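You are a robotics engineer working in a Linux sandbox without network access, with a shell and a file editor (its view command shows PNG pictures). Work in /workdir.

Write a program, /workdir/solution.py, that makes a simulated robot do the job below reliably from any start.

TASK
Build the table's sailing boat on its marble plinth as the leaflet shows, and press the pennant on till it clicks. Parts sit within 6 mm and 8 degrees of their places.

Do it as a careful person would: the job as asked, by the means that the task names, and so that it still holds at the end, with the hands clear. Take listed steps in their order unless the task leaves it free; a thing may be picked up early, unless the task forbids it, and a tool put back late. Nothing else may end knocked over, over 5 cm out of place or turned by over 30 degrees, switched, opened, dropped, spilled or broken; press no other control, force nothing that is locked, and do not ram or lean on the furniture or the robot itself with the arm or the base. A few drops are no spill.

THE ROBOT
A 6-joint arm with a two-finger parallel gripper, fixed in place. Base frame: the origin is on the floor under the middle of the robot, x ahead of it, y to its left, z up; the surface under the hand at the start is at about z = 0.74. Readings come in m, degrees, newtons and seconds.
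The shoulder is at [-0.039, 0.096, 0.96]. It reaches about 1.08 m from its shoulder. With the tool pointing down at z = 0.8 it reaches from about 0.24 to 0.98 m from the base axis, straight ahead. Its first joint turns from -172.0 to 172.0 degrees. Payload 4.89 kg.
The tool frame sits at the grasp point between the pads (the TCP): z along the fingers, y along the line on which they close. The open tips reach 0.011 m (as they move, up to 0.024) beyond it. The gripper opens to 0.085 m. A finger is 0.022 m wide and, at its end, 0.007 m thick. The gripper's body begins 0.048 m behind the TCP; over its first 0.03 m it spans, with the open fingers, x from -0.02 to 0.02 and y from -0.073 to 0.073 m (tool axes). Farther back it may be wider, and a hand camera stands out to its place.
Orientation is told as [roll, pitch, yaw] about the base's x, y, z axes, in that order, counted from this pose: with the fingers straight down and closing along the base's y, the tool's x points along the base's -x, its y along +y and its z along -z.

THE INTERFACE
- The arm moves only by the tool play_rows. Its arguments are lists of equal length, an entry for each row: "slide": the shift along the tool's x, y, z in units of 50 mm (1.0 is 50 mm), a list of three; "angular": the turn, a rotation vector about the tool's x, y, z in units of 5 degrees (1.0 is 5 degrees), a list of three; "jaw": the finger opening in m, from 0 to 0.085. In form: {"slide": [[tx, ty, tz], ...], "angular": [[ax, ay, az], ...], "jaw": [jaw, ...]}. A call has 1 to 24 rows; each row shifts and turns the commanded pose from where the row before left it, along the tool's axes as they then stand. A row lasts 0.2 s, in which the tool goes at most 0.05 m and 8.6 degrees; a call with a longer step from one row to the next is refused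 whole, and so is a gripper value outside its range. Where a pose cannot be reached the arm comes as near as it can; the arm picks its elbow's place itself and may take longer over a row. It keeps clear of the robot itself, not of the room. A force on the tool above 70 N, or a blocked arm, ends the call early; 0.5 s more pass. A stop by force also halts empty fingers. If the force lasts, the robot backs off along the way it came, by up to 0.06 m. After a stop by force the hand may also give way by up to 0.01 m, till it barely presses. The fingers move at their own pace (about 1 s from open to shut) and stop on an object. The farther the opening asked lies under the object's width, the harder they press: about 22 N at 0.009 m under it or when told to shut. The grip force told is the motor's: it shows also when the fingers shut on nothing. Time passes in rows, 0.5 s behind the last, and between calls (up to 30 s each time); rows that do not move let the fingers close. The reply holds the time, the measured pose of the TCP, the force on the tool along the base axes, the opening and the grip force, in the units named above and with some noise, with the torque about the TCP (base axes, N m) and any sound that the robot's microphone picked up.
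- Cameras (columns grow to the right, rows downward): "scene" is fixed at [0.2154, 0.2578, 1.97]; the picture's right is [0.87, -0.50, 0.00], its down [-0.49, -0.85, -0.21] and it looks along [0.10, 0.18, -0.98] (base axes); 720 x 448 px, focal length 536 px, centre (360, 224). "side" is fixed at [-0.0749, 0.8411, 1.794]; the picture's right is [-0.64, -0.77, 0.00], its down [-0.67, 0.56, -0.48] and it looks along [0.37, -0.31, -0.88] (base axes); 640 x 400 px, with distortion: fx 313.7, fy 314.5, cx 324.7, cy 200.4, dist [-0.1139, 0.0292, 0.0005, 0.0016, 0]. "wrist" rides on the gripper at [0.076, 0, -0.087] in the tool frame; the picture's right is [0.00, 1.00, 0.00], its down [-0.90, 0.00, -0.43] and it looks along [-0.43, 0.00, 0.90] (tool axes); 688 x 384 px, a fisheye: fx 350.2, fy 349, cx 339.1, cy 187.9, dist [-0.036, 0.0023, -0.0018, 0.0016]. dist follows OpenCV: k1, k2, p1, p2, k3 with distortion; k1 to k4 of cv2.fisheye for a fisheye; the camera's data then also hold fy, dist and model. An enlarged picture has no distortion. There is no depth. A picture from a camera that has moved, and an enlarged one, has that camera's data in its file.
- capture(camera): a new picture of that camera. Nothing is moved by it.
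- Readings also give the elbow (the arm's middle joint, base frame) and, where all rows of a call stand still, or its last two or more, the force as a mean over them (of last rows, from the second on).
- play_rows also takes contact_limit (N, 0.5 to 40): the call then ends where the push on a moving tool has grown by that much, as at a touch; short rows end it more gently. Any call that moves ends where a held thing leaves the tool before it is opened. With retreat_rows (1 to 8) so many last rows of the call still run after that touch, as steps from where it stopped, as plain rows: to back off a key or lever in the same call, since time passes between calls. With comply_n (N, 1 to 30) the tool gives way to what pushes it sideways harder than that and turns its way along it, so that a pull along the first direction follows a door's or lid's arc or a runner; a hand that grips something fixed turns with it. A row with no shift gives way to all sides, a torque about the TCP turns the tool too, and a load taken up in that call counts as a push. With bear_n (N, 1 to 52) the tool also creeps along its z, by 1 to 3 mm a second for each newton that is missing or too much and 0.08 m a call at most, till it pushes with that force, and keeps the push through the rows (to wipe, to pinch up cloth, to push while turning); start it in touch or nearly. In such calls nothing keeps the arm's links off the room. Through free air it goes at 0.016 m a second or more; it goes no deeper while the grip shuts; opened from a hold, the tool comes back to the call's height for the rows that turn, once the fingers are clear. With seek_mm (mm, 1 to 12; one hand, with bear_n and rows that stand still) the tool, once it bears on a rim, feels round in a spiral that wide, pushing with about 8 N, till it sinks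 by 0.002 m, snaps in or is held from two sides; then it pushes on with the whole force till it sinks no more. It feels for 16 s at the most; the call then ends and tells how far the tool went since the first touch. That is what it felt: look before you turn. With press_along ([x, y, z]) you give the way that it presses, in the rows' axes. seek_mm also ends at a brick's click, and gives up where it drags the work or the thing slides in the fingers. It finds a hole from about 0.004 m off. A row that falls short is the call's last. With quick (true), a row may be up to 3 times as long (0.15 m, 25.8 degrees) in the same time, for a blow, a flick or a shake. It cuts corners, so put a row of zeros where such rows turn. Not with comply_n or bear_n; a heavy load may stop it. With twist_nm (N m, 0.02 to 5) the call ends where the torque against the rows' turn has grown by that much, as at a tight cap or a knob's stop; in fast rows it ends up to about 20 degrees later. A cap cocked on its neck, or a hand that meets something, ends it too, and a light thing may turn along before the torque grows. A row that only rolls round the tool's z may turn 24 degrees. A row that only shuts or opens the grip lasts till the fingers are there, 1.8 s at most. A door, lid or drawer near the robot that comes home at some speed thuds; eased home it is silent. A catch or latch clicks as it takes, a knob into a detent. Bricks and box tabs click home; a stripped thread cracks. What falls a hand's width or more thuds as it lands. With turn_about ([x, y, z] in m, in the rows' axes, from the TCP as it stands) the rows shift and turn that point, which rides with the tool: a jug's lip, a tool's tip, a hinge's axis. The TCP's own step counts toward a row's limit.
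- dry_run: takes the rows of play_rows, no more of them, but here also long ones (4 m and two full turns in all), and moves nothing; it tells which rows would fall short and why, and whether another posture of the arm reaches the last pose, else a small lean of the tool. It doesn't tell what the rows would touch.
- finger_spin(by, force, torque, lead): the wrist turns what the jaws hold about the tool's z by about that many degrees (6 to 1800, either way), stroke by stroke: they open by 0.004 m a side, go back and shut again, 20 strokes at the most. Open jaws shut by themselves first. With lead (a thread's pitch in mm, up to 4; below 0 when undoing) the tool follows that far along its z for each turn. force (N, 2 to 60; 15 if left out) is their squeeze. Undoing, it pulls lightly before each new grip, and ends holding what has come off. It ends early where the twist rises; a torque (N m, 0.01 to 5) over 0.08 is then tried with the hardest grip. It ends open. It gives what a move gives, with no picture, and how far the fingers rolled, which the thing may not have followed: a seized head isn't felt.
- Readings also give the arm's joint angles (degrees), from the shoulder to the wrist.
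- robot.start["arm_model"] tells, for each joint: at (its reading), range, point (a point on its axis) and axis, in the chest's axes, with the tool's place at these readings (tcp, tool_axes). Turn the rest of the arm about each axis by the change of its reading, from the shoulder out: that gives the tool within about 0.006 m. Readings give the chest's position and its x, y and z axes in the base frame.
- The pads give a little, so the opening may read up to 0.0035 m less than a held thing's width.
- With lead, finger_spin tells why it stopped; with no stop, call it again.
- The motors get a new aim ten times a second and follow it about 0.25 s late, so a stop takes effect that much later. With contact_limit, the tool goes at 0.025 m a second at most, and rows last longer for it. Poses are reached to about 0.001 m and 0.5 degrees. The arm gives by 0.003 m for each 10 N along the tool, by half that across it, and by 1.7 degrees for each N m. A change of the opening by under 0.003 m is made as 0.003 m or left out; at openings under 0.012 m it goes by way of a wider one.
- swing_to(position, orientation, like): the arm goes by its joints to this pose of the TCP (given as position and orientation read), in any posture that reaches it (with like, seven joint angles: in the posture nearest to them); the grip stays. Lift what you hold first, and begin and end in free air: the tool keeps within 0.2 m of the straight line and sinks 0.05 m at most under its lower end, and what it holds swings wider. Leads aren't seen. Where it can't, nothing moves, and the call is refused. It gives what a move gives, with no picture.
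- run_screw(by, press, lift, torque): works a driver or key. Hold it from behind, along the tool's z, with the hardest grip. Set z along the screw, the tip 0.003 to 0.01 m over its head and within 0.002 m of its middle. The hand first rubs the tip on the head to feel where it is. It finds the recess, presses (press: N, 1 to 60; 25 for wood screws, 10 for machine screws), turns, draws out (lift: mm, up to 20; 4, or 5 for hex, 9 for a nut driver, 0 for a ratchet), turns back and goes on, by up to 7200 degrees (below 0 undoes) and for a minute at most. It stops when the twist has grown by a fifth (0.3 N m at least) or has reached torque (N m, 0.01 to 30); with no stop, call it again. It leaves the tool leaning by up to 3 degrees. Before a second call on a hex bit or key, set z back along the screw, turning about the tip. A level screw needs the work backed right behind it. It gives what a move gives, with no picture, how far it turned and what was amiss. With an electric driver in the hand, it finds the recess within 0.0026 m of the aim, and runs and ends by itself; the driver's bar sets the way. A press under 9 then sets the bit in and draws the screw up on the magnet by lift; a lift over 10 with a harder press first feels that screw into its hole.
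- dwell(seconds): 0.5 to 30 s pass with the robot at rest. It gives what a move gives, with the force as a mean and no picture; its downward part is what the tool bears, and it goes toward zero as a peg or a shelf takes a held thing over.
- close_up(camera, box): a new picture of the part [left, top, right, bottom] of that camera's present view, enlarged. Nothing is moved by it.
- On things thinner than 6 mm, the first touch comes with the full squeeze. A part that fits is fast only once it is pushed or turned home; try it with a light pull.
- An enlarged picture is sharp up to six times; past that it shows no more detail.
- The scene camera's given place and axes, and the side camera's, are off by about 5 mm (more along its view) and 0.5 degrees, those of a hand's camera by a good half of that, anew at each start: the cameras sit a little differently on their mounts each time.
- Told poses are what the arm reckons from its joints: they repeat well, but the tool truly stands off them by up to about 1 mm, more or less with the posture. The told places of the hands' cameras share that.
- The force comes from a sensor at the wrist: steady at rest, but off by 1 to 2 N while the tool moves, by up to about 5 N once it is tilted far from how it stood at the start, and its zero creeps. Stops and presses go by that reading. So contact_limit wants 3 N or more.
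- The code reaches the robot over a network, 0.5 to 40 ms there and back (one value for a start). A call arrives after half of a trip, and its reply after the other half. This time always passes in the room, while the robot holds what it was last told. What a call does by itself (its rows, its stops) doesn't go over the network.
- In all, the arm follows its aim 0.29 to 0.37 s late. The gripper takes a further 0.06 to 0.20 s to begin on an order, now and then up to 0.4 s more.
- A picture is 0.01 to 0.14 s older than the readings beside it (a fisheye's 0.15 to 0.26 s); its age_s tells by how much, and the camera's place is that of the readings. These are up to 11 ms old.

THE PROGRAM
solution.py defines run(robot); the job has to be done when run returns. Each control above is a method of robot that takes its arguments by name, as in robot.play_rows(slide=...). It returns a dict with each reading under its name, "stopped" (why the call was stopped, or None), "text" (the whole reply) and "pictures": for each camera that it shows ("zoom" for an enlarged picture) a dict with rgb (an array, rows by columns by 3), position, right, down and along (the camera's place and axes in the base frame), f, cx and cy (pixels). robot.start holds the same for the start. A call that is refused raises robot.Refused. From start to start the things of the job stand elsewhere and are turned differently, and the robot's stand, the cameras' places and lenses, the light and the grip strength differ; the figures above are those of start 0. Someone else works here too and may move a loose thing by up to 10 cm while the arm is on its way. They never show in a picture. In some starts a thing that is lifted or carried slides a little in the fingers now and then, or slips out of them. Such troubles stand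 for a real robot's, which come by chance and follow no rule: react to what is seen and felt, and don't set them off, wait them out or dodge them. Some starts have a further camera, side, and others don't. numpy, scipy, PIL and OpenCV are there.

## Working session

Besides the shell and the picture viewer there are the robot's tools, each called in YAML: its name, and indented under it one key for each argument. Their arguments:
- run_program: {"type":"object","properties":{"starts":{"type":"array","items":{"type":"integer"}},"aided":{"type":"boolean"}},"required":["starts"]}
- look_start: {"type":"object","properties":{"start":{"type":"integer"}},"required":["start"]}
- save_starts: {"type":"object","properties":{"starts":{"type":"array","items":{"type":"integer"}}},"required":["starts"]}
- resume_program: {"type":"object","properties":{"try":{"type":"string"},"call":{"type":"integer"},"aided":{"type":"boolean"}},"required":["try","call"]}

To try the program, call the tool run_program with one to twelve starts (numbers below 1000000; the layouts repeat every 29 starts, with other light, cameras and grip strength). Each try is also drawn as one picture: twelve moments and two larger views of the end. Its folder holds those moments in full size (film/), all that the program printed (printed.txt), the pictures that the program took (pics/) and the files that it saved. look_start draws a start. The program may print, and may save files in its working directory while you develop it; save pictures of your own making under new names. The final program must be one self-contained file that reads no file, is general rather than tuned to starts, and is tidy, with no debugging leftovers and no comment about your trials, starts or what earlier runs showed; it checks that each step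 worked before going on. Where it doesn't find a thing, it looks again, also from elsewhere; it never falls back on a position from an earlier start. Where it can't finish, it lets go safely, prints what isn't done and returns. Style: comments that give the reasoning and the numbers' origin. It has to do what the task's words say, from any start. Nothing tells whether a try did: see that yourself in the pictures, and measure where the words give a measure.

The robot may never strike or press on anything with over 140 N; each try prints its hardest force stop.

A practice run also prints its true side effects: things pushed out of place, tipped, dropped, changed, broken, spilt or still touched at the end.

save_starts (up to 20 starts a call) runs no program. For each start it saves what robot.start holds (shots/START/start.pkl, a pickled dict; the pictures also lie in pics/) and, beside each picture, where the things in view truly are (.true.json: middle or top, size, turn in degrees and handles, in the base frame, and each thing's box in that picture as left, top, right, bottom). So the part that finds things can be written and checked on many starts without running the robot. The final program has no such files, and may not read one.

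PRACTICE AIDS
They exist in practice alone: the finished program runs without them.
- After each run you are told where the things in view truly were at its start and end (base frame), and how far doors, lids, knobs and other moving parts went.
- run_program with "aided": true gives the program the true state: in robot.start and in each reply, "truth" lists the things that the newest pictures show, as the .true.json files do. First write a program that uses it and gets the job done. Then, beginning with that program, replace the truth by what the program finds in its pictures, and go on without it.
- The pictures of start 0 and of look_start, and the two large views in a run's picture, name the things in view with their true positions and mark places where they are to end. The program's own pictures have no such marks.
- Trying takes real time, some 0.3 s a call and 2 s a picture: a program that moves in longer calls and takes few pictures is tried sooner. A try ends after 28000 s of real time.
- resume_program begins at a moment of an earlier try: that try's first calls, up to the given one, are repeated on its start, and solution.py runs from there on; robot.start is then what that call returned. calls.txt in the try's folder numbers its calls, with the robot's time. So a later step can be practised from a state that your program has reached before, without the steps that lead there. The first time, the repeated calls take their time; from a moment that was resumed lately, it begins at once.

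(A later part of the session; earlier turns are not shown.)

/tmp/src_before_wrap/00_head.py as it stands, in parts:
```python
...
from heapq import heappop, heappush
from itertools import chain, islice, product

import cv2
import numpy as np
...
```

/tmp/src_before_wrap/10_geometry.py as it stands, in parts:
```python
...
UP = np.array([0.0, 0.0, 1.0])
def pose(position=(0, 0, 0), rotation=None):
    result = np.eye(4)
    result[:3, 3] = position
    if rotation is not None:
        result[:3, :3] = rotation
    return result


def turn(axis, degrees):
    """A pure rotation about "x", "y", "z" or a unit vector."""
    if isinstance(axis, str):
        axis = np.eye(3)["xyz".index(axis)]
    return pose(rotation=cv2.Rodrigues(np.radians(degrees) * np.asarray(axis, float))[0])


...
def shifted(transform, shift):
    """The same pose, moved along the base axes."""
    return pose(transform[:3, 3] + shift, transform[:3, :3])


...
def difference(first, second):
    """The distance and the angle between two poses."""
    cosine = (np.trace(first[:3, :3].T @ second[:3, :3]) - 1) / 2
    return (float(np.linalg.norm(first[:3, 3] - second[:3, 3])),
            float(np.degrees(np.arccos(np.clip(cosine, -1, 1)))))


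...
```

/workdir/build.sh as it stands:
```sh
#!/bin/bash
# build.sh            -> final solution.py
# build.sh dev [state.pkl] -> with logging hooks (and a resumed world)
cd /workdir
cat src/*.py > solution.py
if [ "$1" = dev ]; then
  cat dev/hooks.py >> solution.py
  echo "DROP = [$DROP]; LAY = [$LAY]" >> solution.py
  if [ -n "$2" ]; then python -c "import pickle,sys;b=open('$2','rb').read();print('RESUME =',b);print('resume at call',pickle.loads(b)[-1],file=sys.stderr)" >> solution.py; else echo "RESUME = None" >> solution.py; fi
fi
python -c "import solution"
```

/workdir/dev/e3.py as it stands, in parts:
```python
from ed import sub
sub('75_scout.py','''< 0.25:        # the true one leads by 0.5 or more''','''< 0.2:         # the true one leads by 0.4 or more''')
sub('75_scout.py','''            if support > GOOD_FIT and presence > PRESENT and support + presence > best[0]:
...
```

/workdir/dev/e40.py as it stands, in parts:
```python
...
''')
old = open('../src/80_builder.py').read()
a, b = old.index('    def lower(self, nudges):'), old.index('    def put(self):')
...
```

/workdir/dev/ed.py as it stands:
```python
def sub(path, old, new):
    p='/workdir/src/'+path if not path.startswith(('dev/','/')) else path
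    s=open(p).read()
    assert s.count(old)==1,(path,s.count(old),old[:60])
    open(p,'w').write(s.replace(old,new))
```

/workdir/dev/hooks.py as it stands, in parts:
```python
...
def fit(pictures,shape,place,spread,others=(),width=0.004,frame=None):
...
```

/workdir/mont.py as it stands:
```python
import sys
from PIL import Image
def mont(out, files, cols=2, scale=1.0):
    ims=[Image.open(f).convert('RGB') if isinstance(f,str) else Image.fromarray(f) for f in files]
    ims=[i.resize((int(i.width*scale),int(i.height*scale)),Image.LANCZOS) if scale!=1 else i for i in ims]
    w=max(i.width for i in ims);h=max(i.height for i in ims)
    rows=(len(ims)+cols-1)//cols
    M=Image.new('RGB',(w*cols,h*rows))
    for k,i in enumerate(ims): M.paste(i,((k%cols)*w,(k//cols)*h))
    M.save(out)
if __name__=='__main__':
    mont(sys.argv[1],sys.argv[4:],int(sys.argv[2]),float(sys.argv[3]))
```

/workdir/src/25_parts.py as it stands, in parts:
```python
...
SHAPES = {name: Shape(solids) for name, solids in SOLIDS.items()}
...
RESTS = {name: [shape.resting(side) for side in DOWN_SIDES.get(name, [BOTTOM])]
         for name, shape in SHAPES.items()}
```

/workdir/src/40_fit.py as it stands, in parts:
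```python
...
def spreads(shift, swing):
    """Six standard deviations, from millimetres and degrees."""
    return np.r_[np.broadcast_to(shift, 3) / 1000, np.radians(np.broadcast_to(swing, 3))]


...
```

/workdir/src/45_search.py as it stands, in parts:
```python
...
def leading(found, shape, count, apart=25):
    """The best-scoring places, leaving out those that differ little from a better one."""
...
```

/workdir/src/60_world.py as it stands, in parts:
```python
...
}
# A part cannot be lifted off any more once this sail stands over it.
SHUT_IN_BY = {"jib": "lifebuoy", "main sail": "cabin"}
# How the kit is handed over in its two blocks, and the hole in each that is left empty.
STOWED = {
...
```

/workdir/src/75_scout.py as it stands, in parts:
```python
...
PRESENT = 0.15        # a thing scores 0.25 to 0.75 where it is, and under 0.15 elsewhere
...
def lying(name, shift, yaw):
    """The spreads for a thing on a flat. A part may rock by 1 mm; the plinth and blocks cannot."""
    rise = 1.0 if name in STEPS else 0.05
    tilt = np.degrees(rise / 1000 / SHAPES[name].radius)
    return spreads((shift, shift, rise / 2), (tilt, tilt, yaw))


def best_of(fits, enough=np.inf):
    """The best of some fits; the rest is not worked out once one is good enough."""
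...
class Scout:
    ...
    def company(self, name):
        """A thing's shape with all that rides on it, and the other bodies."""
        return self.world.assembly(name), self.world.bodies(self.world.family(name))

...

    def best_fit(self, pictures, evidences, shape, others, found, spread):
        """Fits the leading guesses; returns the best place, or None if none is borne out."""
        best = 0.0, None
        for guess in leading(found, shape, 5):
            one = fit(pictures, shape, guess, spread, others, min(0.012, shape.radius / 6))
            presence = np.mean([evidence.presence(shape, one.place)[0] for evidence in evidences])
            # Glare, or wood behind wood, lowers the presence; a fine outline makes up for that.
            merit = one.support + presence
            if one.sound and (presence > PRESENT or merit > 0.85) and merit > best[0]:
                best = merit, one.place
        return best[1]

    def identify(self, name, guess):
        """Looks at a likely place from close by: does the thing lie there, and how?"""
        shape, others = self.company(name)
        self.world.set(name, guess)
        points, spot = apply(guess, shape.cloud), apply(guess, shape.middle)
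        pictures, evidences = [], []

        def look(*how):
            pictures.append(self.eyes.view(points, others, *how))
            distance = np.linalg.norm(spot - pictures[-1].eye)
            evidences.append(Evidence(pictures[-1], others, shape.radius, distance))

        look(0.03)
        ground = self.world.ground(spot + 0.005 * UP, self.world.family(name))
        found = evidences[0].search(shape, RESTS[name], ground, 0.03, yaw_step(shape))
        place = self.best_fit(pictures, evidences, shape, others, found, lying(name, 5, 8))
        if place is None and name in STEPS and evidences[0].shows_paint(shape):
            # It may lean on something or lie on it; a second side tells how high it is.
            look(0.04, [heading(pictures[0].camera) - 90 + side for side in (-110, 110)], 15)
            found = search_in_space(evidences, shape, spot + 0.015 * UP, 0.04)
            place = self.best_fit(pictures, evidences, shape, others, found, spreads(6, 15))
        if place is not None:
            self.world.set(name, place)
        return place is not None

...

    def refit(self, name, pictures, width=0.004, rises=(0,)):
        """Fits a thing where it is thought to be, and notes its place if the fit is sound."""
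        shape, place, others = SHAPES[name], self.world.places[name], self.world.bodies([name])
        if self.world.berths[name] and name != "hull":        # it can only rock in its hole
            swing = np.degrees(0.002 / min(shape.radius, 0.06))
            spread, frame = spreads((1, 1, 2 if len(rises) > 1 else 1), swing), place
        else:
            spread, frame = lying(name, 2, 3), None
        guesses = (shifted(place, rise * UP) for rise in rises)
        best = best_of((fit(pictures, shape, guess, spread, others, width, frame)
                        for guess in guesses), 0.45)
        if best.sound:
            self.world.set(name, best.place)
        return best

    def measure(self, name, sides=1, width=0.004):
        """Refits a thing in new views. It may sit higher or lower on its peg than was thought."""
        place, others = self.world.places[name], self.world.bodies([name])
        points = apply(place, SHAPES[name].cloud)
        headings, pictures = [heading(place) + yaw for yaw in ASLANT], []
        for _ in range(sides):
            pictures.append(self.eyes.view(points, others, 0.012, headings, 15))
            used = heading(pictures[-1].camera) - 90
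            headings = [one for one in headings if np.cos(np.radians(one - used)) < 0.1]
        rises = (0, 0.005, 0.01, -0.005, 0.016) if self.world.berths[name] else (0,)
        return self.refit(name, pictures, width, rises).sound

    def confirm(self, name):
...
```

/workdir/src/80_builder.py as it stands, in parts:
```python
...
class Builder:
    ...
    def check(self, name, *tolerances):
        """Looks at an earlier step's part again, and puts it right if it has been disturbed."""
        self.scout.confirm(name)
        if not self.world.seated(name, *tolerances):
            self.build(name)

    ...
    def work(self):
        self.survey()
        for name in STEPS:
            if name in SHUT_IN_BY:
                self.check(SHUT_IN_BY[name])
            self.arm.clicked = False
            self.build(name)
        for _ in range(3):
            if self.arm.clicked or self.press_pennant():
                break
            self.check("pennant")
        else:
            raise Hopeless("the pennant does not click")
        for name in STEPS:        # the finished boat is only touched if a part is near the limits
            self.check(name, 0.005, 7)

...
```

```bash
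cd /workdir; grep -a -n "cabin\|Trying\|TEST\|heard" runs/034_start64/log.txt | cut -c1-175 | head -120
```

```text
66:[ 28    62]  find cabin
67:[ 28    62]   identify cabin
68:[ 31    68]    fit#41 cabin q=0.93 d=0.02 moved [-1.25 -1.69  0.39] [ 0.06 -0.08 -1.83] err [ 0.27 -0.23  0.4 ]
70:[ 31    68]    fit#42 cabin q=0.83 d=0.31 moved [1.23 0.23 0.34] [-0.    0.06 -1.82] err [ 0.28 -0.23  0.4 ]
72:[ 31    68]    fit#43 cabin q=0.76 d=0.33 moved [ 1.24 -0.26 -0.37] [-0.08 -0.03  1.81] err [ 0.27 -0.24  0.42]
74:[ 31    68]    fit#44 cabin q=0.81 d=0.31 moved [-1.28  1.72 -0.4 ] [0.07 0.08 1.83] err [ 0.27 -0.23  0.41]
76:[ 31    68]    fit#45 cabin q=0.36 d=0.75 moved [-2.23  0.01 -3.26] [-0.08  1.84  0.09] err [ 0.64 -0.06  8.01]
135:[ 62   118]  TEST LAY
178:[110   198] build cabin
181:[111   198]  pick cabin
184:[114   202]   fit#73 cabin q=0.94 d=0.06 moved [-0.16  0.2   0.03] [0.   0.11 0.01] err [ 0.38 -0.02  0.48]
192:[131   221]   fit#74 cabin q=0.94 d=0.03 moved [ 0.91  0.5  -1.1 ] [ 0.05  0.02 -0.22] err [ 0.15 -0.25  0.29]
195:[131   221]  TEST LAY
198:[135   231]   identify cabin
199:[138   233]    fit#76 cabin q=0.97 d=0.01 moved [0.39 0.36 0.66] [ 0.09 -0.03 -0.17] err [ 0.14 -0.28  0.69]
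201:[138   233]    fit#77 cabin q=0.82 d=0.30 moved [-0.38 -0.5   0.72] [-0.08 -0.05 -0.17] err [ 0.14 -0.28  0.74]
203:[138   233]    fit#78 cabin q=0.83 d=0.30 moved [ 0.38 -0.33 -0.66] [0.09 0.03 0.17] err [ 0.14 -0.28  0.69]
205:[138   233]    fit#79 cabin q=0.76 d=0.36 moved [-0.4   0.47 -0.72] [-0.09  0.05  0.17] err [ 0.14 -0.28  0.74]
207:[138   233]    fit#80 cabin q=0.07 d=0.91 moved [-0.6  -0.07  0.09] [-0.1  -1.1  -0.13] err [-0.13  1.41  8.  ]
212:[139   233]  pick cabin
215:[142   237]   fit#81 cabin q=0.97 d=0.03 moved [-0.   -0.34  0.01] [-0.05 -0.08 -0.01] err [-0.19 -0.26  0.67]
223:[159   256]   fit#82 cabin q=0.05 d=0.96 moved [-0.02 -0.52 -0.07] [-0.51  0.12 -0.97] err [ 0.36  0.36 11.58]
224:[159   256]   fit#83 cabin q=0.05 d=0.96 moved [-0.02 -0.52 -0.07] [-0.51  0.12 -0.97] err [ 0.36  0.36 11.58]
227:[160   265]   . 24  [ 652.9 -172.   956.2] F [0.2, 0.4, 0.2] w 0.0 heard: thud stopped in row 24: the held thing left the tool; the commanded pose is now the measured one
228:Trying again, as the cabin has slipped out of the fingers.
229:[160   265]  find cabin
230:[163   269]   identify cabin
232:[166   276]    fit#84 cabin q=0.78 d=0.09 moved [ 0.38 -0.41  0.48] [ 0.13 -0.18  3.66] err [0.03 0.1  0.45]
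234:[166   276]    fit#85 cabin q=0.67 d=0.35 moved [0.94 1.93 0.29] [-0.03  0.25  3.65] err [0.03 0.11 0.43]
236:[166   276]    fit#86 cabin q=0.63 d=0.35 moved [ 1.01 -1.97 -0.32] [-0.11 -0.2  -3.66] err [0.03 0.1  0.44]
238:[166   276]    fit#87 cabin q=0.67 d=0.36 moved [-1.1  -0.96 -0.48] [ 0.13  0.18 -3.66] err [0.03 0.1  0.45]
240:[166   276]    fit#88 cabin q=0.10 d=0.87 moved [-1.01 -0.02 -1.25] [-0.07  4.29 -0.02] err [-2.45 -2.31  8.  ]
245:[167   276]  pick cabin
248:[171   285]   fit#89 cabin q=0.89 d=0.01 moved [ 0.55  0.32 -0.19] [-0.12  0.24  0.02] err [0.67 0.3  0.36]
258:[190   313]   fit#90 cabin q=0.35 d=0.94 moved [ 1.23  0.88 -1.6 ] [1.3  1.25 0.04] err [ 0.45 -2.09  6.09]
259:[190   313]   fit#91 cabin q=0.35 d=0.94 moved [ 1.23  0.88 -1.6 ] [1.3  1.25 0.04] err [ 0.45 -2.09  6.09]
262:[194   319]   fit#92 cabin q=0.91 d=0.08 moved [-0.25  0.81 -6.72] [ 2.58 -0.1  -0.43] err [ 1.08 -0.01 -0.48]
265:[197   323]   fit#93 cabin q=0.87 d=0.11 moved [-0.15  0.59 -1.86] [ 0.62 -0.26 -0.31] err [ 0.17 -0.64 -0.04]
268:[201   328]   fit#94 cabin q=0.92 d=0.07 moved [-0.11  0.24 -5.82] [ 0.65 -1.6  -0.13] err [ 0.39  0.68 -0.29]
271:[202   330]   . 12  [ 680.4 -200.1  912.9] F [-0.9, 0.7, 0.4] w 0.0 heard: thud stopped in row 6: the held thing left the tool; the commanded pose is now the measured one
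272:Trying again, as the cabin has slipped out of the fingers.
273:[202   330]  find cabin
274:[205   334]   identify cabin
275:[208   341]    fit#95 cabin q=0.19 d=0.78 moved [0.67 1.17 0.19] [-0.29 -0.3   2.24] err [ 0.12  1.19 -5.89]
277:[208   341]    fit#96 cabin q=0.19 d=0.81 moved [-0.76  0.7   0.08] [ 0.17 -0.11  2.39] err [ 0.17  1.06 -5.93]
279:[208   341]    fit#97 cabin q=0.17 d=0.82 moved [-1.22 -0.6  -0.16] [ 0.31  0.29 -2.4 ] err [ 0.37  0.74 -5.92]
281:[208   341]    fit#98 cabin q=0.17 d=0.82 moved [ 0.56 -1.22 -0.2 ] [-0.15  0.34 -2.27] err [ 0.09  1.16 -5.9 ]
283:[208   341]    fit#99 cabin q=0.13 d=0.84 moved [-0.42 -0.01  0.82] [-0.13 -1.29  0.04] err [ 1.79 -1.33  2.  ]
285:[211   346]    fit#100 cabin q=0.76 d=0.32 moved [-4.65 -7.67 -2.74] [-10.2    7.53 -13.58] err [-0.15  0.33 -0.43]
287:[211   346]    fit#101 cabin q=0.84 d=0.27 moved [-0.79  2.74  2.9 ] [12.68 -8.06  7.86] err [-0.13  0.31 -0.47]
289:[211   346]    fit#102 cabin q=0.79 d=0.37 moved [ 1.47 -2.22  0.18] [-15.57  -3.92   1.41] err [ 0.01  0.02 -0.42]
291:[211   346]    fit#103 cabin q=0.43 d=0.89 moved [-0.03 -3.1   6.03] [ -4.15 -16.23  -4.44] err [-0.6   1.01 -0.09]
293:[211   346]    fit#104 cabin q=0.43 d=0.91 moved [-2.88  2.34 -5.21] [ 5.65 13.31  3.79] err [-0.13  0.18 -0.09]
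298:[212   346]  pick cabin
301:[215   354]   fit#105 cabin q=0.83 d=0.30 moved [-0.02  0.13  0.93] [0.85 0.03 0.07] err [0.21 0.48 0.39]
309:[232   376]   fit#106 cabin q=0.77 d=0.32 moved [ 0.57  0.02 -0.71] [-1.3   0.08 -0.28] err [ 0.29 -0.67 -0.19]
310:[232   376]   fit#107 cabin q=0.77 d=0.32 moved [ 0.57  0.02 -0.71] [-1.3   0.08 -0.28] err [ 0.29 -0.67 -0.19]
320:[239   389]   measure cabin
321:[242   393]    fit#109 cabin q=0.77 d=0.36 moved [ 0.57 -0.65  0.7 ] [ 0.21  0.15 -0.06] err [-0.17 -0.64  0.35]
322:[242   393]    fit#110 cabin q=0.15 d=0.79 moved [0.92 0.38 0.2 ] [-1.08 -0.72  1.72] err [ 0.36 -0.85  4.49]
323:[242   393]    fit#111 cabin q=0.09 d=0.88 moved [0.55 0.07 2.22] [-0.39  1.04  0.92] err [ 0.27 -0.78 12.21]
324:[242   393]    fit#112 cabin q=0.77 d=0.36 moved [ 0.56 -0.63  5.68] [ 0.22  0.18 -0.04] err [-0.16 -0.64  0.33]
325:[242   393]    fit#113 cabin q=0.12 d=0.89 moved [-0.32  0.03 -0.69] [ 0.59 -0.37 -0.2 ] err [ 0.5   0.33 14.74]
327:[242   393] DONE cabin [ 0.57 -0.65  0.7 ] [ 0.21  0.15 -0.06] cpu 59 pics 46
346:[263   426]  TEST LAY
375:Trying again, as the lifebuoy has slipped out of the fingers.
481:[417   650]  TEST LAY
539:[476   743]  TEST LAY
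568:Trying again, as the rudder has slipped out of the fingers.
596:Trying again, as the rudder has slipped out of the fingers.
698:Trying again, as the jib needs another hold.
727:[672  1033] measure cabin
728:[675  1037]  fit#189 cabin q=0.77 d=0.27 moved [ 0.76 -0.39  0.16] [ 0.04 -0.04 -0.25] err [-0.26 -0.28  0.46]
```

```bash
cd /workdir; sed -n 272,327p runs/034_start64/log.txt | cut -c1-170 | grep -av "^\[.*feel"; python mont.py /tmp/m.png 2 0.55 runs/034_start64/f101_cabin.jpg runs/034_start64/f100_cabin.jpg runs/034_start64/f105_cabin.jpg runs/034_start64/f109_cabin.jpg
```

```text
Trying again, as the cabin has slipped out of the fingers.
[202   330]  find cabin
[205   334]   identify cabin
[208   341]    fit#95 cabin q=0.19 d=0.78 moved [0.67 1.17 0.19] [-0.29 -0.3   2.24] err [ 0.12  1.19 -5.89]
[208   341]    presence cabi 0.57/1.0
[208   341]    fit#96 cabin q=0.19 d=0.81 moved [-0.76  0.7   0.08] [ 0.17 -0.11  2.39] err [ 0.17  1.06 -5.93]
[208   341]    presence cabi 0.57/1.0
[208   341]    fit#97 cabin q=0.17 d=0.82 moved [-1.22 -0.6  -0.16] [ 0.31  0.29 -2.4 ] err [ 0.37  0.74 -5.92]
[208   341]    presence cabi 0.58/1.0
[208   341]    fit#98 cabin q=0.17 d=0.82 moved [ 0.56 -1.22 -0.2 ] [-0.15  0.34 -2.27] err [ 0.09  1.16 -5.9 ]
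[208   341]    presence cabi 0.57/1.0
[208   341]    fit#99 cabin q=0.13 d=0.84 moved [-0.42 -0.01  0.82] [-0.13 -1.29  0.04] err [ 1.79 -1.33  2.  ]
[211   346]    presence cabi 0.41/1.0
[211   346]    fit#100 cabin q=0.76 d=0.32 moved [-4.65 -7.67 -2.74] [-10.2    7.53 -13.58] err [-0.15  0.33 -0.43]
[211   346]    presence cabi 0.57/1.0, cabi 0.47/1.0
[211   346]    fit#101 cabin q=0.84 d=0.27 moved [-0.79  2.74  2.9 ] [12.68 -8.06  7.86] err [-0.13  0.31 -0.47]
[211   346]    presence cabi 0.57/1.0, cabi 0.47/1.0
[211   346]    fit#102 cabin q=0.79 d=0.37 moved [ 1.47 -2.22  0.18] [-15.57  -3.92   1.41] err [ 0.01  0.02 -0.42]
[211   346]    presence cabi 0.57/1.0, cabi 0.47/1.0
[211   346]    fit#103 cabin q=0.43 d=0.89 moved [-0.03 -3.1   6.03] [ -4.15 -16.23  -4.44] err [-0.6   1.01 -0.09]
[211   346]    presence cabi 0.53/1.0, cabi 0.40/1.0
[211   346]    fit#104 cabin q=0.43 d=0.91 moved [-2.88  2.34 -5.21] [ 5.65 13.31  3.79] err [-0.13  0.18 -0.09]
[211   346]   presence cabi 0.53/1.0, cabi 0.41/1.0
[211   346]   identify -> True
[211   346]  refresh
[212   346]  presence asse 0.60/0.4, asse 0.67/0.3, asse 0.76/1.0, life 0.43/1.0, rudd 0.58/1.0, whee 0.04/0.3, cabi 0.00/0.0
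[212   346]  pick cabin
[212   346]   route
[212   346]   route -> hull w 0.036 tcp [-23.     0.    30.61] z [ 0.  0. -1.] 0.0s
[215   354]   fit#105 cabin q=0.83 d=0.30 moved [-0.02  0.13  0.93] [0.85 0.03 0.07] err [0.21 0.48 0.39]
[215   354]   grasp 0.036
[217   357]    . 8 5 [ 769.6 -201.6  785.9] F [-0.4, 0.2, 0.1] w 0.0481 
[218   359]    . 6 5 [ 765.7 -203.3  775.3] F [-0.1, 0.1, 0.7] w 0.0481 
[229   370]  take_aim 0.35
[232   376]   fit#106 cabin q=0.77 d=0.32 moved [ 0.57  0.02 -0.71] [-1.3   0.08 -0.28] err [ 0.29 -0.67 -0.19]
[232   376]   fit#107 cabin q=0.77 d=0.32 moved [ 0.57  0.02 -0.71] [-1.3   0.08 -0.28] err [ 0.29 -0.67 -0.19]
[232   376]   fit#108 hull q=0.84 d=0.00 moved [-0.61 -0.71 -0.07] [0.   0.01 0.21] err [ 0.45 -0.07 -0.42]
[232   376]  take_aim -> True
[232   376]  lower
[233   378]   enter 0.012 -0.004
[236   382]    . 19 4 [ 605.2 -303.7  856.1] F [-0.2, -0.9, -0.2] w 0.0359 stopped in row 10: the force on the tool changed by as much as was asked; the commanded pose no
[237   386]    . 14 7 [ 604.9 -303.1  847.4] F [-0.2, 0.4, -0.1] w 0.0359 stopped in row 14: the force on the tool changed by as much as was asked; the commanded pose now
[237   386]   enter -> True
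[237   386]  lower -> True
[237   386]  release
[239   389]   measure cabin
[242   393]    fit#109 cabin q=0.77 d=0.36 moved [ 0.57 -0.65  0.7 ] [ 0.21  0.15 -0.06] err [-0.17 -0.64  0.35]
[242   393]    fit#110 cabin q=0.15 d=0.79 moved [0.92 0.38 0.2 ] [-1.08 -0.72  1.72] err [ 0.36 -0.85  4.49]
[242   393]    fit#111 cabin q=0.09 d=0.88 moved [0.55 0.07 2.22] [-0.39  1.04  0.92] err [ 0.27 -0.78 12.21]
[242   393]    fit#112 cabin q=0.77 d=0.36 moved [ 0.56 -0.63  5.68] [ 0.22  0.18 -0.04] err [-0.16 -0.64  0.33]
[242   393]    fit#113 cabin q=0.12 d=0.89 moved [-0.32  0.03 -0.69] [ 0.59 -0.37 -0.2 ] err [ 0.5   0.33 14.74]
[242   393]   measure -> True
[242   393] DONE cabin [ 0.57 -0.65  0.7 ] [ 0.21  0.15 -0.06] cpu 59 pics 46
```

View /tmp/m.png

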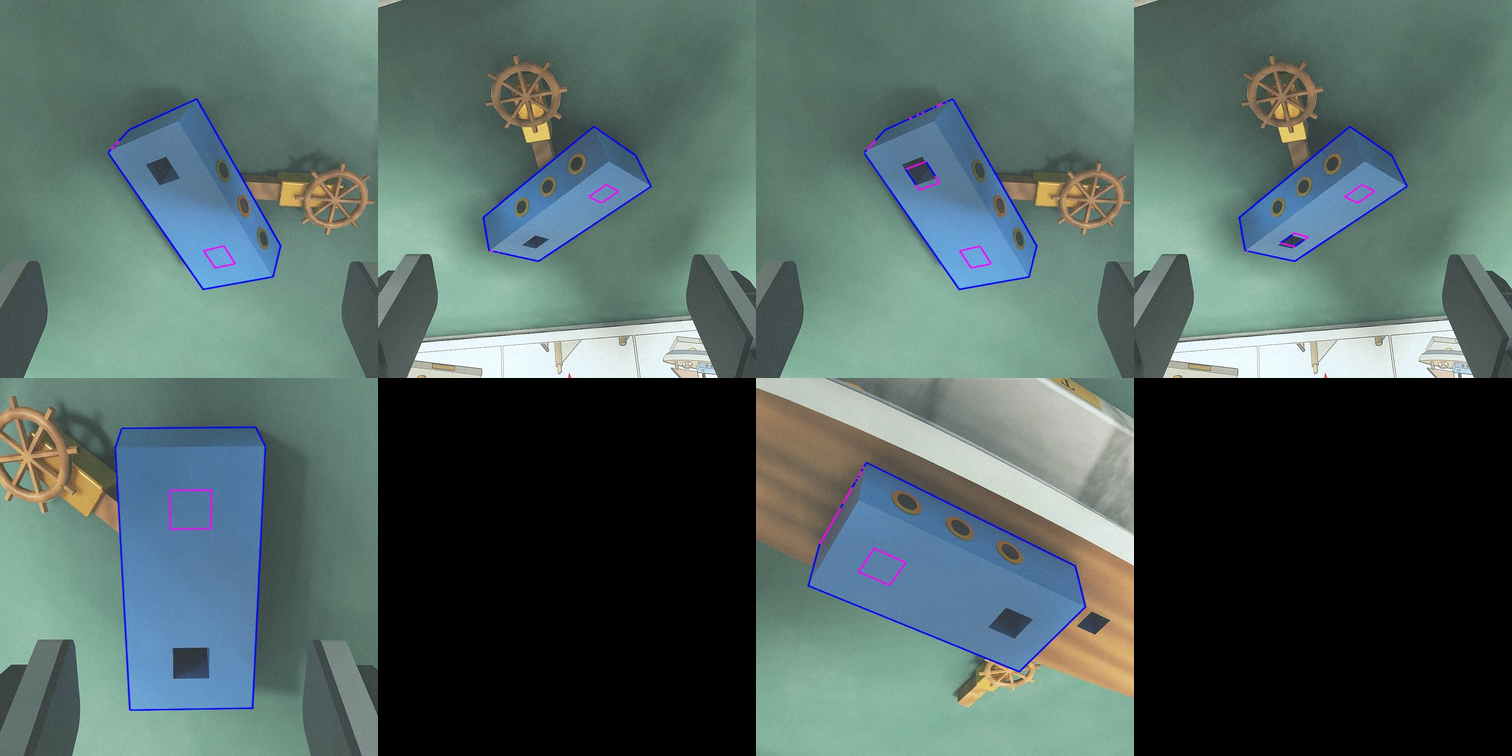

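```bash
cd /workdir/dev; PYTHONPATH=.:$PYTHONPATH python - <<'EOF'
from ed import sub
sub('25_parts.py', '''         for name, shape in SHAPES.items()}

''', '''         for name, shape in SHAPES.items()}
# Half turns after which only the cabin's holes, or the pennant's chamfer, tell the difference.
TWINS = {name: [pose(SHAPES[name].middle) @ turn(axis, 180) @ pose(-SHAPES[name].middle)
                for axis in axes] for name, axes in (("cabin", "xyz"), ("pennant", "x"))}

''')
sub('75_scout.py', '''    def best_fit(self, pictures, evidences, shape, others, found, spread):
        """Fits the leading guesses; returns the best place, or None if none is borne out."""
        best = 0.0, None
        for guess in leading(found, shape, 5):
            one = fit(pictures, shape, guess, spread, others, min(0.012, shape.radius / 6))
            presence = np.mean([evidence.presence(shape, one.place)[0] for evidence in evidences])
            # Glare, or wood behind wood, lowers the presence; a fine outline makes up for that.
            merit = one.support + presence
            if one.sound and (presence > PRESENT or merit > 0.85) and merit > best[0]:
                best = merit, one.place
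        return best[1]
''', '''    def best_fit(self, name, pictures, evidences, found, spread):
        """Fits the leading guesses; returns the best place, or None if none is borne out."""
        shape, others = self.company(name)

        def rated(guess):
            one = fit(pictures, shape, guess, spread, others, min(0.012, shape.radius / 6))
            presence = np.mean([evidence.presence(shape, one.place)[0] for evidence in evidences])
            # Glare, or wood behind wood, lowers the presence; a fine outline makes up for that.
            merit = one.support + presence
            return merit * (one.sound and (presence > PRESENT or merit > 0.85)), one.place

        best = max(map(rated, leading(found, shape, 5)), key=itemgetter(0))
        turned = [rated(best[1] @ twin) for twin in TWINS.get(name, [])]
        merit, place = max([best, *turned], key=itemgetter(0))
        return place if merit else None
''')
sub('75_scout.py', "self.best_fit(pictures, evidences, shape, others, found, lying(name, 5, 8))", "self.best_fit(name, pictures, evidences, found, lying(name, 5, 8))")
sub('75_scout.py', "self.best_fit(pictures, evidences, shape, others, found, spreads(6, 15))", "self.best_fit(name, pictures, evidences, found, spreads(6, 15))")
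sub('75_scout.py', '''    def refit(self, name, pictures, width=0.004, rises=(0,)):''', '''    def refit(self, name, pictures, width=0.004, rises=(0,), twins=()):''')
sub('75_scout.py', '''        guesses = (shifted(place, rise * UP) for rise in rises)
        best = best_of((fit(pictures, shape, guess, spread, others, width, frame)
                        for guess in guesses), 0.45)
''', '''
        def fits(guesses):
            return (fit(pictures, shape, guess, spread, others, width, frame) for guess in guesses)

        best = best_of(fits(shifted(place, rise * UP) for rise in rises), 0.45)
        best = best_of([best, *fits(best.place @ twin for twin in twins)])
''')
sub('75_scout.py', '''        return self.refit(name, pictures, width, rises).sound
''', '''        twins = TWINS[name] if name == "cabin" else ()        # it fits its peg either way round
        return self.refit(name, pictures, width, rises, twins).sound
''')
sub('00_head.py', '''from itertools import chain, islice, product
''', '''from itertools import chain, islice, product
from operator import itemgetter
''')
EOF
cd ..; grep -n "lambda pair: \(-\)\?pair\[0\]\|lambda item" src/*.py; ./sm.sh 034_start30 034_start63 034_start65 034_start66 034_start67 | grep -v "study\|take_aim\|find\|snap"; grep -a "enter" runs/034_start{30,63,65,66,67}/log.txt | grep -a False
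```

```text
src/45_search.py:132:    for _, place in sorted(found, key=lambda pair: -pair[0]):
src/65_holds.py:250:            for berth, onward in sorted(reached.items(), key=lambda item: item[1]):
src/70_eyes.py:19:    for cost, option in sorted(options, key=lambda pair: pair[0]):
src/70_eyes.py:22:        best = min(best, (cost + extra(option), option), key=lambda pair: pair[0])
=== 034_start30
[ 63   127]  lay_down
[145   258]  lay_down
      2 Trying again, as the lifebuoy needs another hold.
[211   368]   relocate lifebuoy
[217   377]    measure -> False
[223   385]    identify -> False
Trying again, as the grip failed at the lifebuoy.
[251   433]  lay_down
[314   528]  lay_down
[385   645]  lay_down
[595   953]  lay_down
The boat is built, and its pennant has clicked.
=== 034_start63
[ 64   135]  lay_down
[141   266]  lay_down
[204   352]  lay_down
[236   400]  lay_down
[295   498]  lay_down
[395   669]  lay_down
[605   981]  lay_down
The boat is built, and its pennant has clicked.
=== 034_start65
[ 61   124]  lay_down
[130   241]  lay_down
[191   332]  lay_down
[255   434]  lay_down
[318   542]  lay_down
[525   849]  lay_down
The boat is built, and its pennant has clicked.
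=== 034_start66
Trying again, as the hull has slipped out of the fingers.
[ 87   154]  lay_down
[155   256]  lay_down
[217   346]  lay_down
[278   442]  lay_down
[337   530]  lay_down
[527   807]  lay_down
The boat is built, and its pennant has clicked.
=== 034_start67
[ 61   123]  lay_down
[128   224]  lay_down
[188   310]  lay_down
[250   399]  lay_down
[308   495]  lay_down
[515   788]  lay_down
The boat is built, and its pennant has clicked.
```

```bash
cd /workdir/dev; PYTHONPATH=.:$PYTHONPATH python - <<'EOF'
from ed import sub
sub('45_search.py', "sorted(found, key=lambda pair: -pair[0])", "sorted(found, key=itemgetter(0), reverse=True)")
sub('65_holds.py', "key=lambda item: item[1])", "key=itemgetter(1))")
sub('70_eyes.py', "sorted(options, key=lambda pair: pair[0])", "sorted(options, key=itemgetter(0))")
sub('70_eyes.py', "option), key=lambda pair: pair[0])", "option), key=itemgetter(0))")
EOF
cd ..; ./build.sh dev runs/034_start64/state_jib.pkl
```

```text
resume at call 672
```

resume_program:
  try: "034_start64"
  call: 672
  aided: true

```text
start 64: the program ran to its end; ended at 1710 s after 290 calls; force stops 0; side effects: none; picture: runs/035_start64/film.png
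truly, at the start (base frame, m): boat hull middle [0.805, -0.164, 0.771], turned 91.0 degrees; blue cabin middle [0.489, -0.467, 0.75], turned -62.0 degrees; red lifebuoy middle [0.73, 0.064, 0.745], turned 98.0 degrees; steering wheel middle [0.714, -0.207, 0.748], turned -179.0 degrees; boat rudder middle [0.743, -0.477, 0.746], turned 20.0 degrees; blue mizzen sail middle [0.556, -0.033, 0.816], turned -76.0 degrees; orange jib sail middle [0.64, -0.625, 0.83], turned -92.0 degrees; white main sail middle [0.619, 0.004, 0.846], turned -76.0 degrees; red pennant middle [0.569, -0.656, 0.781], turned -92.0 degrees; marble plinth middle [0.605, -0.3, 0.763], turned -90.0 degrees; sail block middle [0.583, 0.004, 0.755], turned -76.0 degrees
truly, at the end (base frame, m): boat hull middle [0.605, -0.31, 0.801], turned -90.0 degrees; blue cabin middle [0.616, -0.3, 0.826], turned 124.0 degrees; red lifebuoy middle [0.604, -0.379, 0.822], turned 90.0 degrees; steering wheel middle [0.605, -0.239, 0.825], turned -90.0 degrees; boat rudder middle [0.605, -0.145, 0.81], turned -90.0 degrees; blue mizzen sail middle [0.606, -0.178, 0.861], turned -90.0 degrees; orange jib sail middle [0.604, -0.39, 0.876], turned -90.0 degrees; white main sail middle [0.619, 0.004, 0.846], turned -76.0 degrees; red pennant middle [0.569, -0.656, 0.781], turned -92.0 degrees
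Trying again, as no hold reached the cabin where it lay.
Trying again, as no hold reached the cabin where it lay.
Trying again, as no hold reached the cabin where it lay.
Trying again, as no hold reached the cabin where it lay.
Trying again, as no hold reached the cabin where it lay.
Trying again, as no hold reached the cabin where it lay.
Trying again, as no hold reached the cabin where it lay.
Trying again, as no hold reached the cabin where it lay.
Trying again, as no hold reached the cabin where it lay.
Trying again, as no hold reached the cabin where it lay.
Trying again, as no hold reached the cabin where it lay.
Trying again, as no hold reached the cabin where it lay.
Trying again, as no hold reached the cabin where it lay.
Trying again, as no hold reached the cabin where it lay.
Trying again, as no hold reached the cabin where it lay.
Trying again, as no hold reached the cabin where it lay.
Not done, as the cabin would not go in its place. Not in place: cabin, main sail, pennant.
```

```bash
cd /workdir/dev; PYTHONPATH=.:$PYTHONPATH python - <<'EOF'
from ed import sub
sub('60_world.py', '''# A part cannot be lifted off any more once this sail stands over it.
SHUT_IN_BY = {"jib": "lifebuoy", "main sail": "cabin"}
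''', '')
sub('80_builder.py', '''            if name in SHUT_IN_BY:
                self.check(SHUT_IN_BY[name])
''', '''            if name == "jib":         # once it stands, the hand cannot get at these any more
                self.check("cabin")
                self.check("lifebuoy")
            if name == "main sail":       # the mast has to find the cabin's hole, and straightens it
                self.check("cabin", 0.006, 8)
''')
EOF
cd ..; ./build.sh dev runs/034_start64/state_hull.pkl
```

```text
resume at call 110
```

resume_program:
  try: "034_start64"
  call: 202
  aided: true

```text
start 64: the program ran to its end; ended at 1075 s after 475 calls; force stops 0; side effects: none; picture: runs/036_start64/film.png
truly, at the start (base frame, m): boat hull middle [0.805, -0.164, 0.771], turned 91.0 degrees; blue cabin middle [0.489, -0.467, 0.75], turned -62.0 degrees; red lifebuoy middle [0.73, 0.064, 0.745], turned 98.0 degrees; steering wheel middle [0.714, -0.207, 0.748], turned -179.0 degrees; boat rudder middle [0.743, -0.477, 0.746], turned 20.0 degrees; blue mizzen sail middle [0.556, -0.033, 0.816], turned -76.0 degrees; orange jib sail middle [0.64, -0.625, 0.83], turned -92.0 degrees; white main sail middle [0.619, 0.004, 0.846], turned -76.0 degrees; red pennant middle [0.569, -0.656, 0.781], turned -92.0 degrees; marble plinth middle [0.605, -0.3, 0.763], turned -90.0 degrees; sail block middle [0.583, 0.004, 0.755], turned -76.0 degrees
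truly, at the end (base frame, m): boat hull middle [0.605, -0.31, 0.801], turned -90.0 degrees; blue cabin middle [0.604, -0.302, 0.826], turned -91.0 degrees; red lifebuoy middle [0.605, -0.378, 0.822], turned -180.0 degrees; steering wheel middle [0.605, -0.239, 0.825], turned -90.0 degrees; boat rudder middle [0.605, -0.145, 0.81], turned -90.0 degrees; blue mizzen sail middle [0.605, -0.178, 0.861], turned -90.0 degrees; orange jib sail middle [0.604, -0.39, 0.876], turned -90.0 degrees; white main sail middle [0.605, -0.275, 0.892], turned -90.0 degrees; red pennant middle [0.605, -0.301, 0.991], turned -90.0 degrees; sail block middle [0.583, 0.004, 0.755], turned -76.0 degrees
Trying again, as the cabin was not as it had been seen.
Trying again, as the cabin was not as it had been seen.
Trying again, as the jib needs another hold.
The boat is built, and its pennant has clicked.
```

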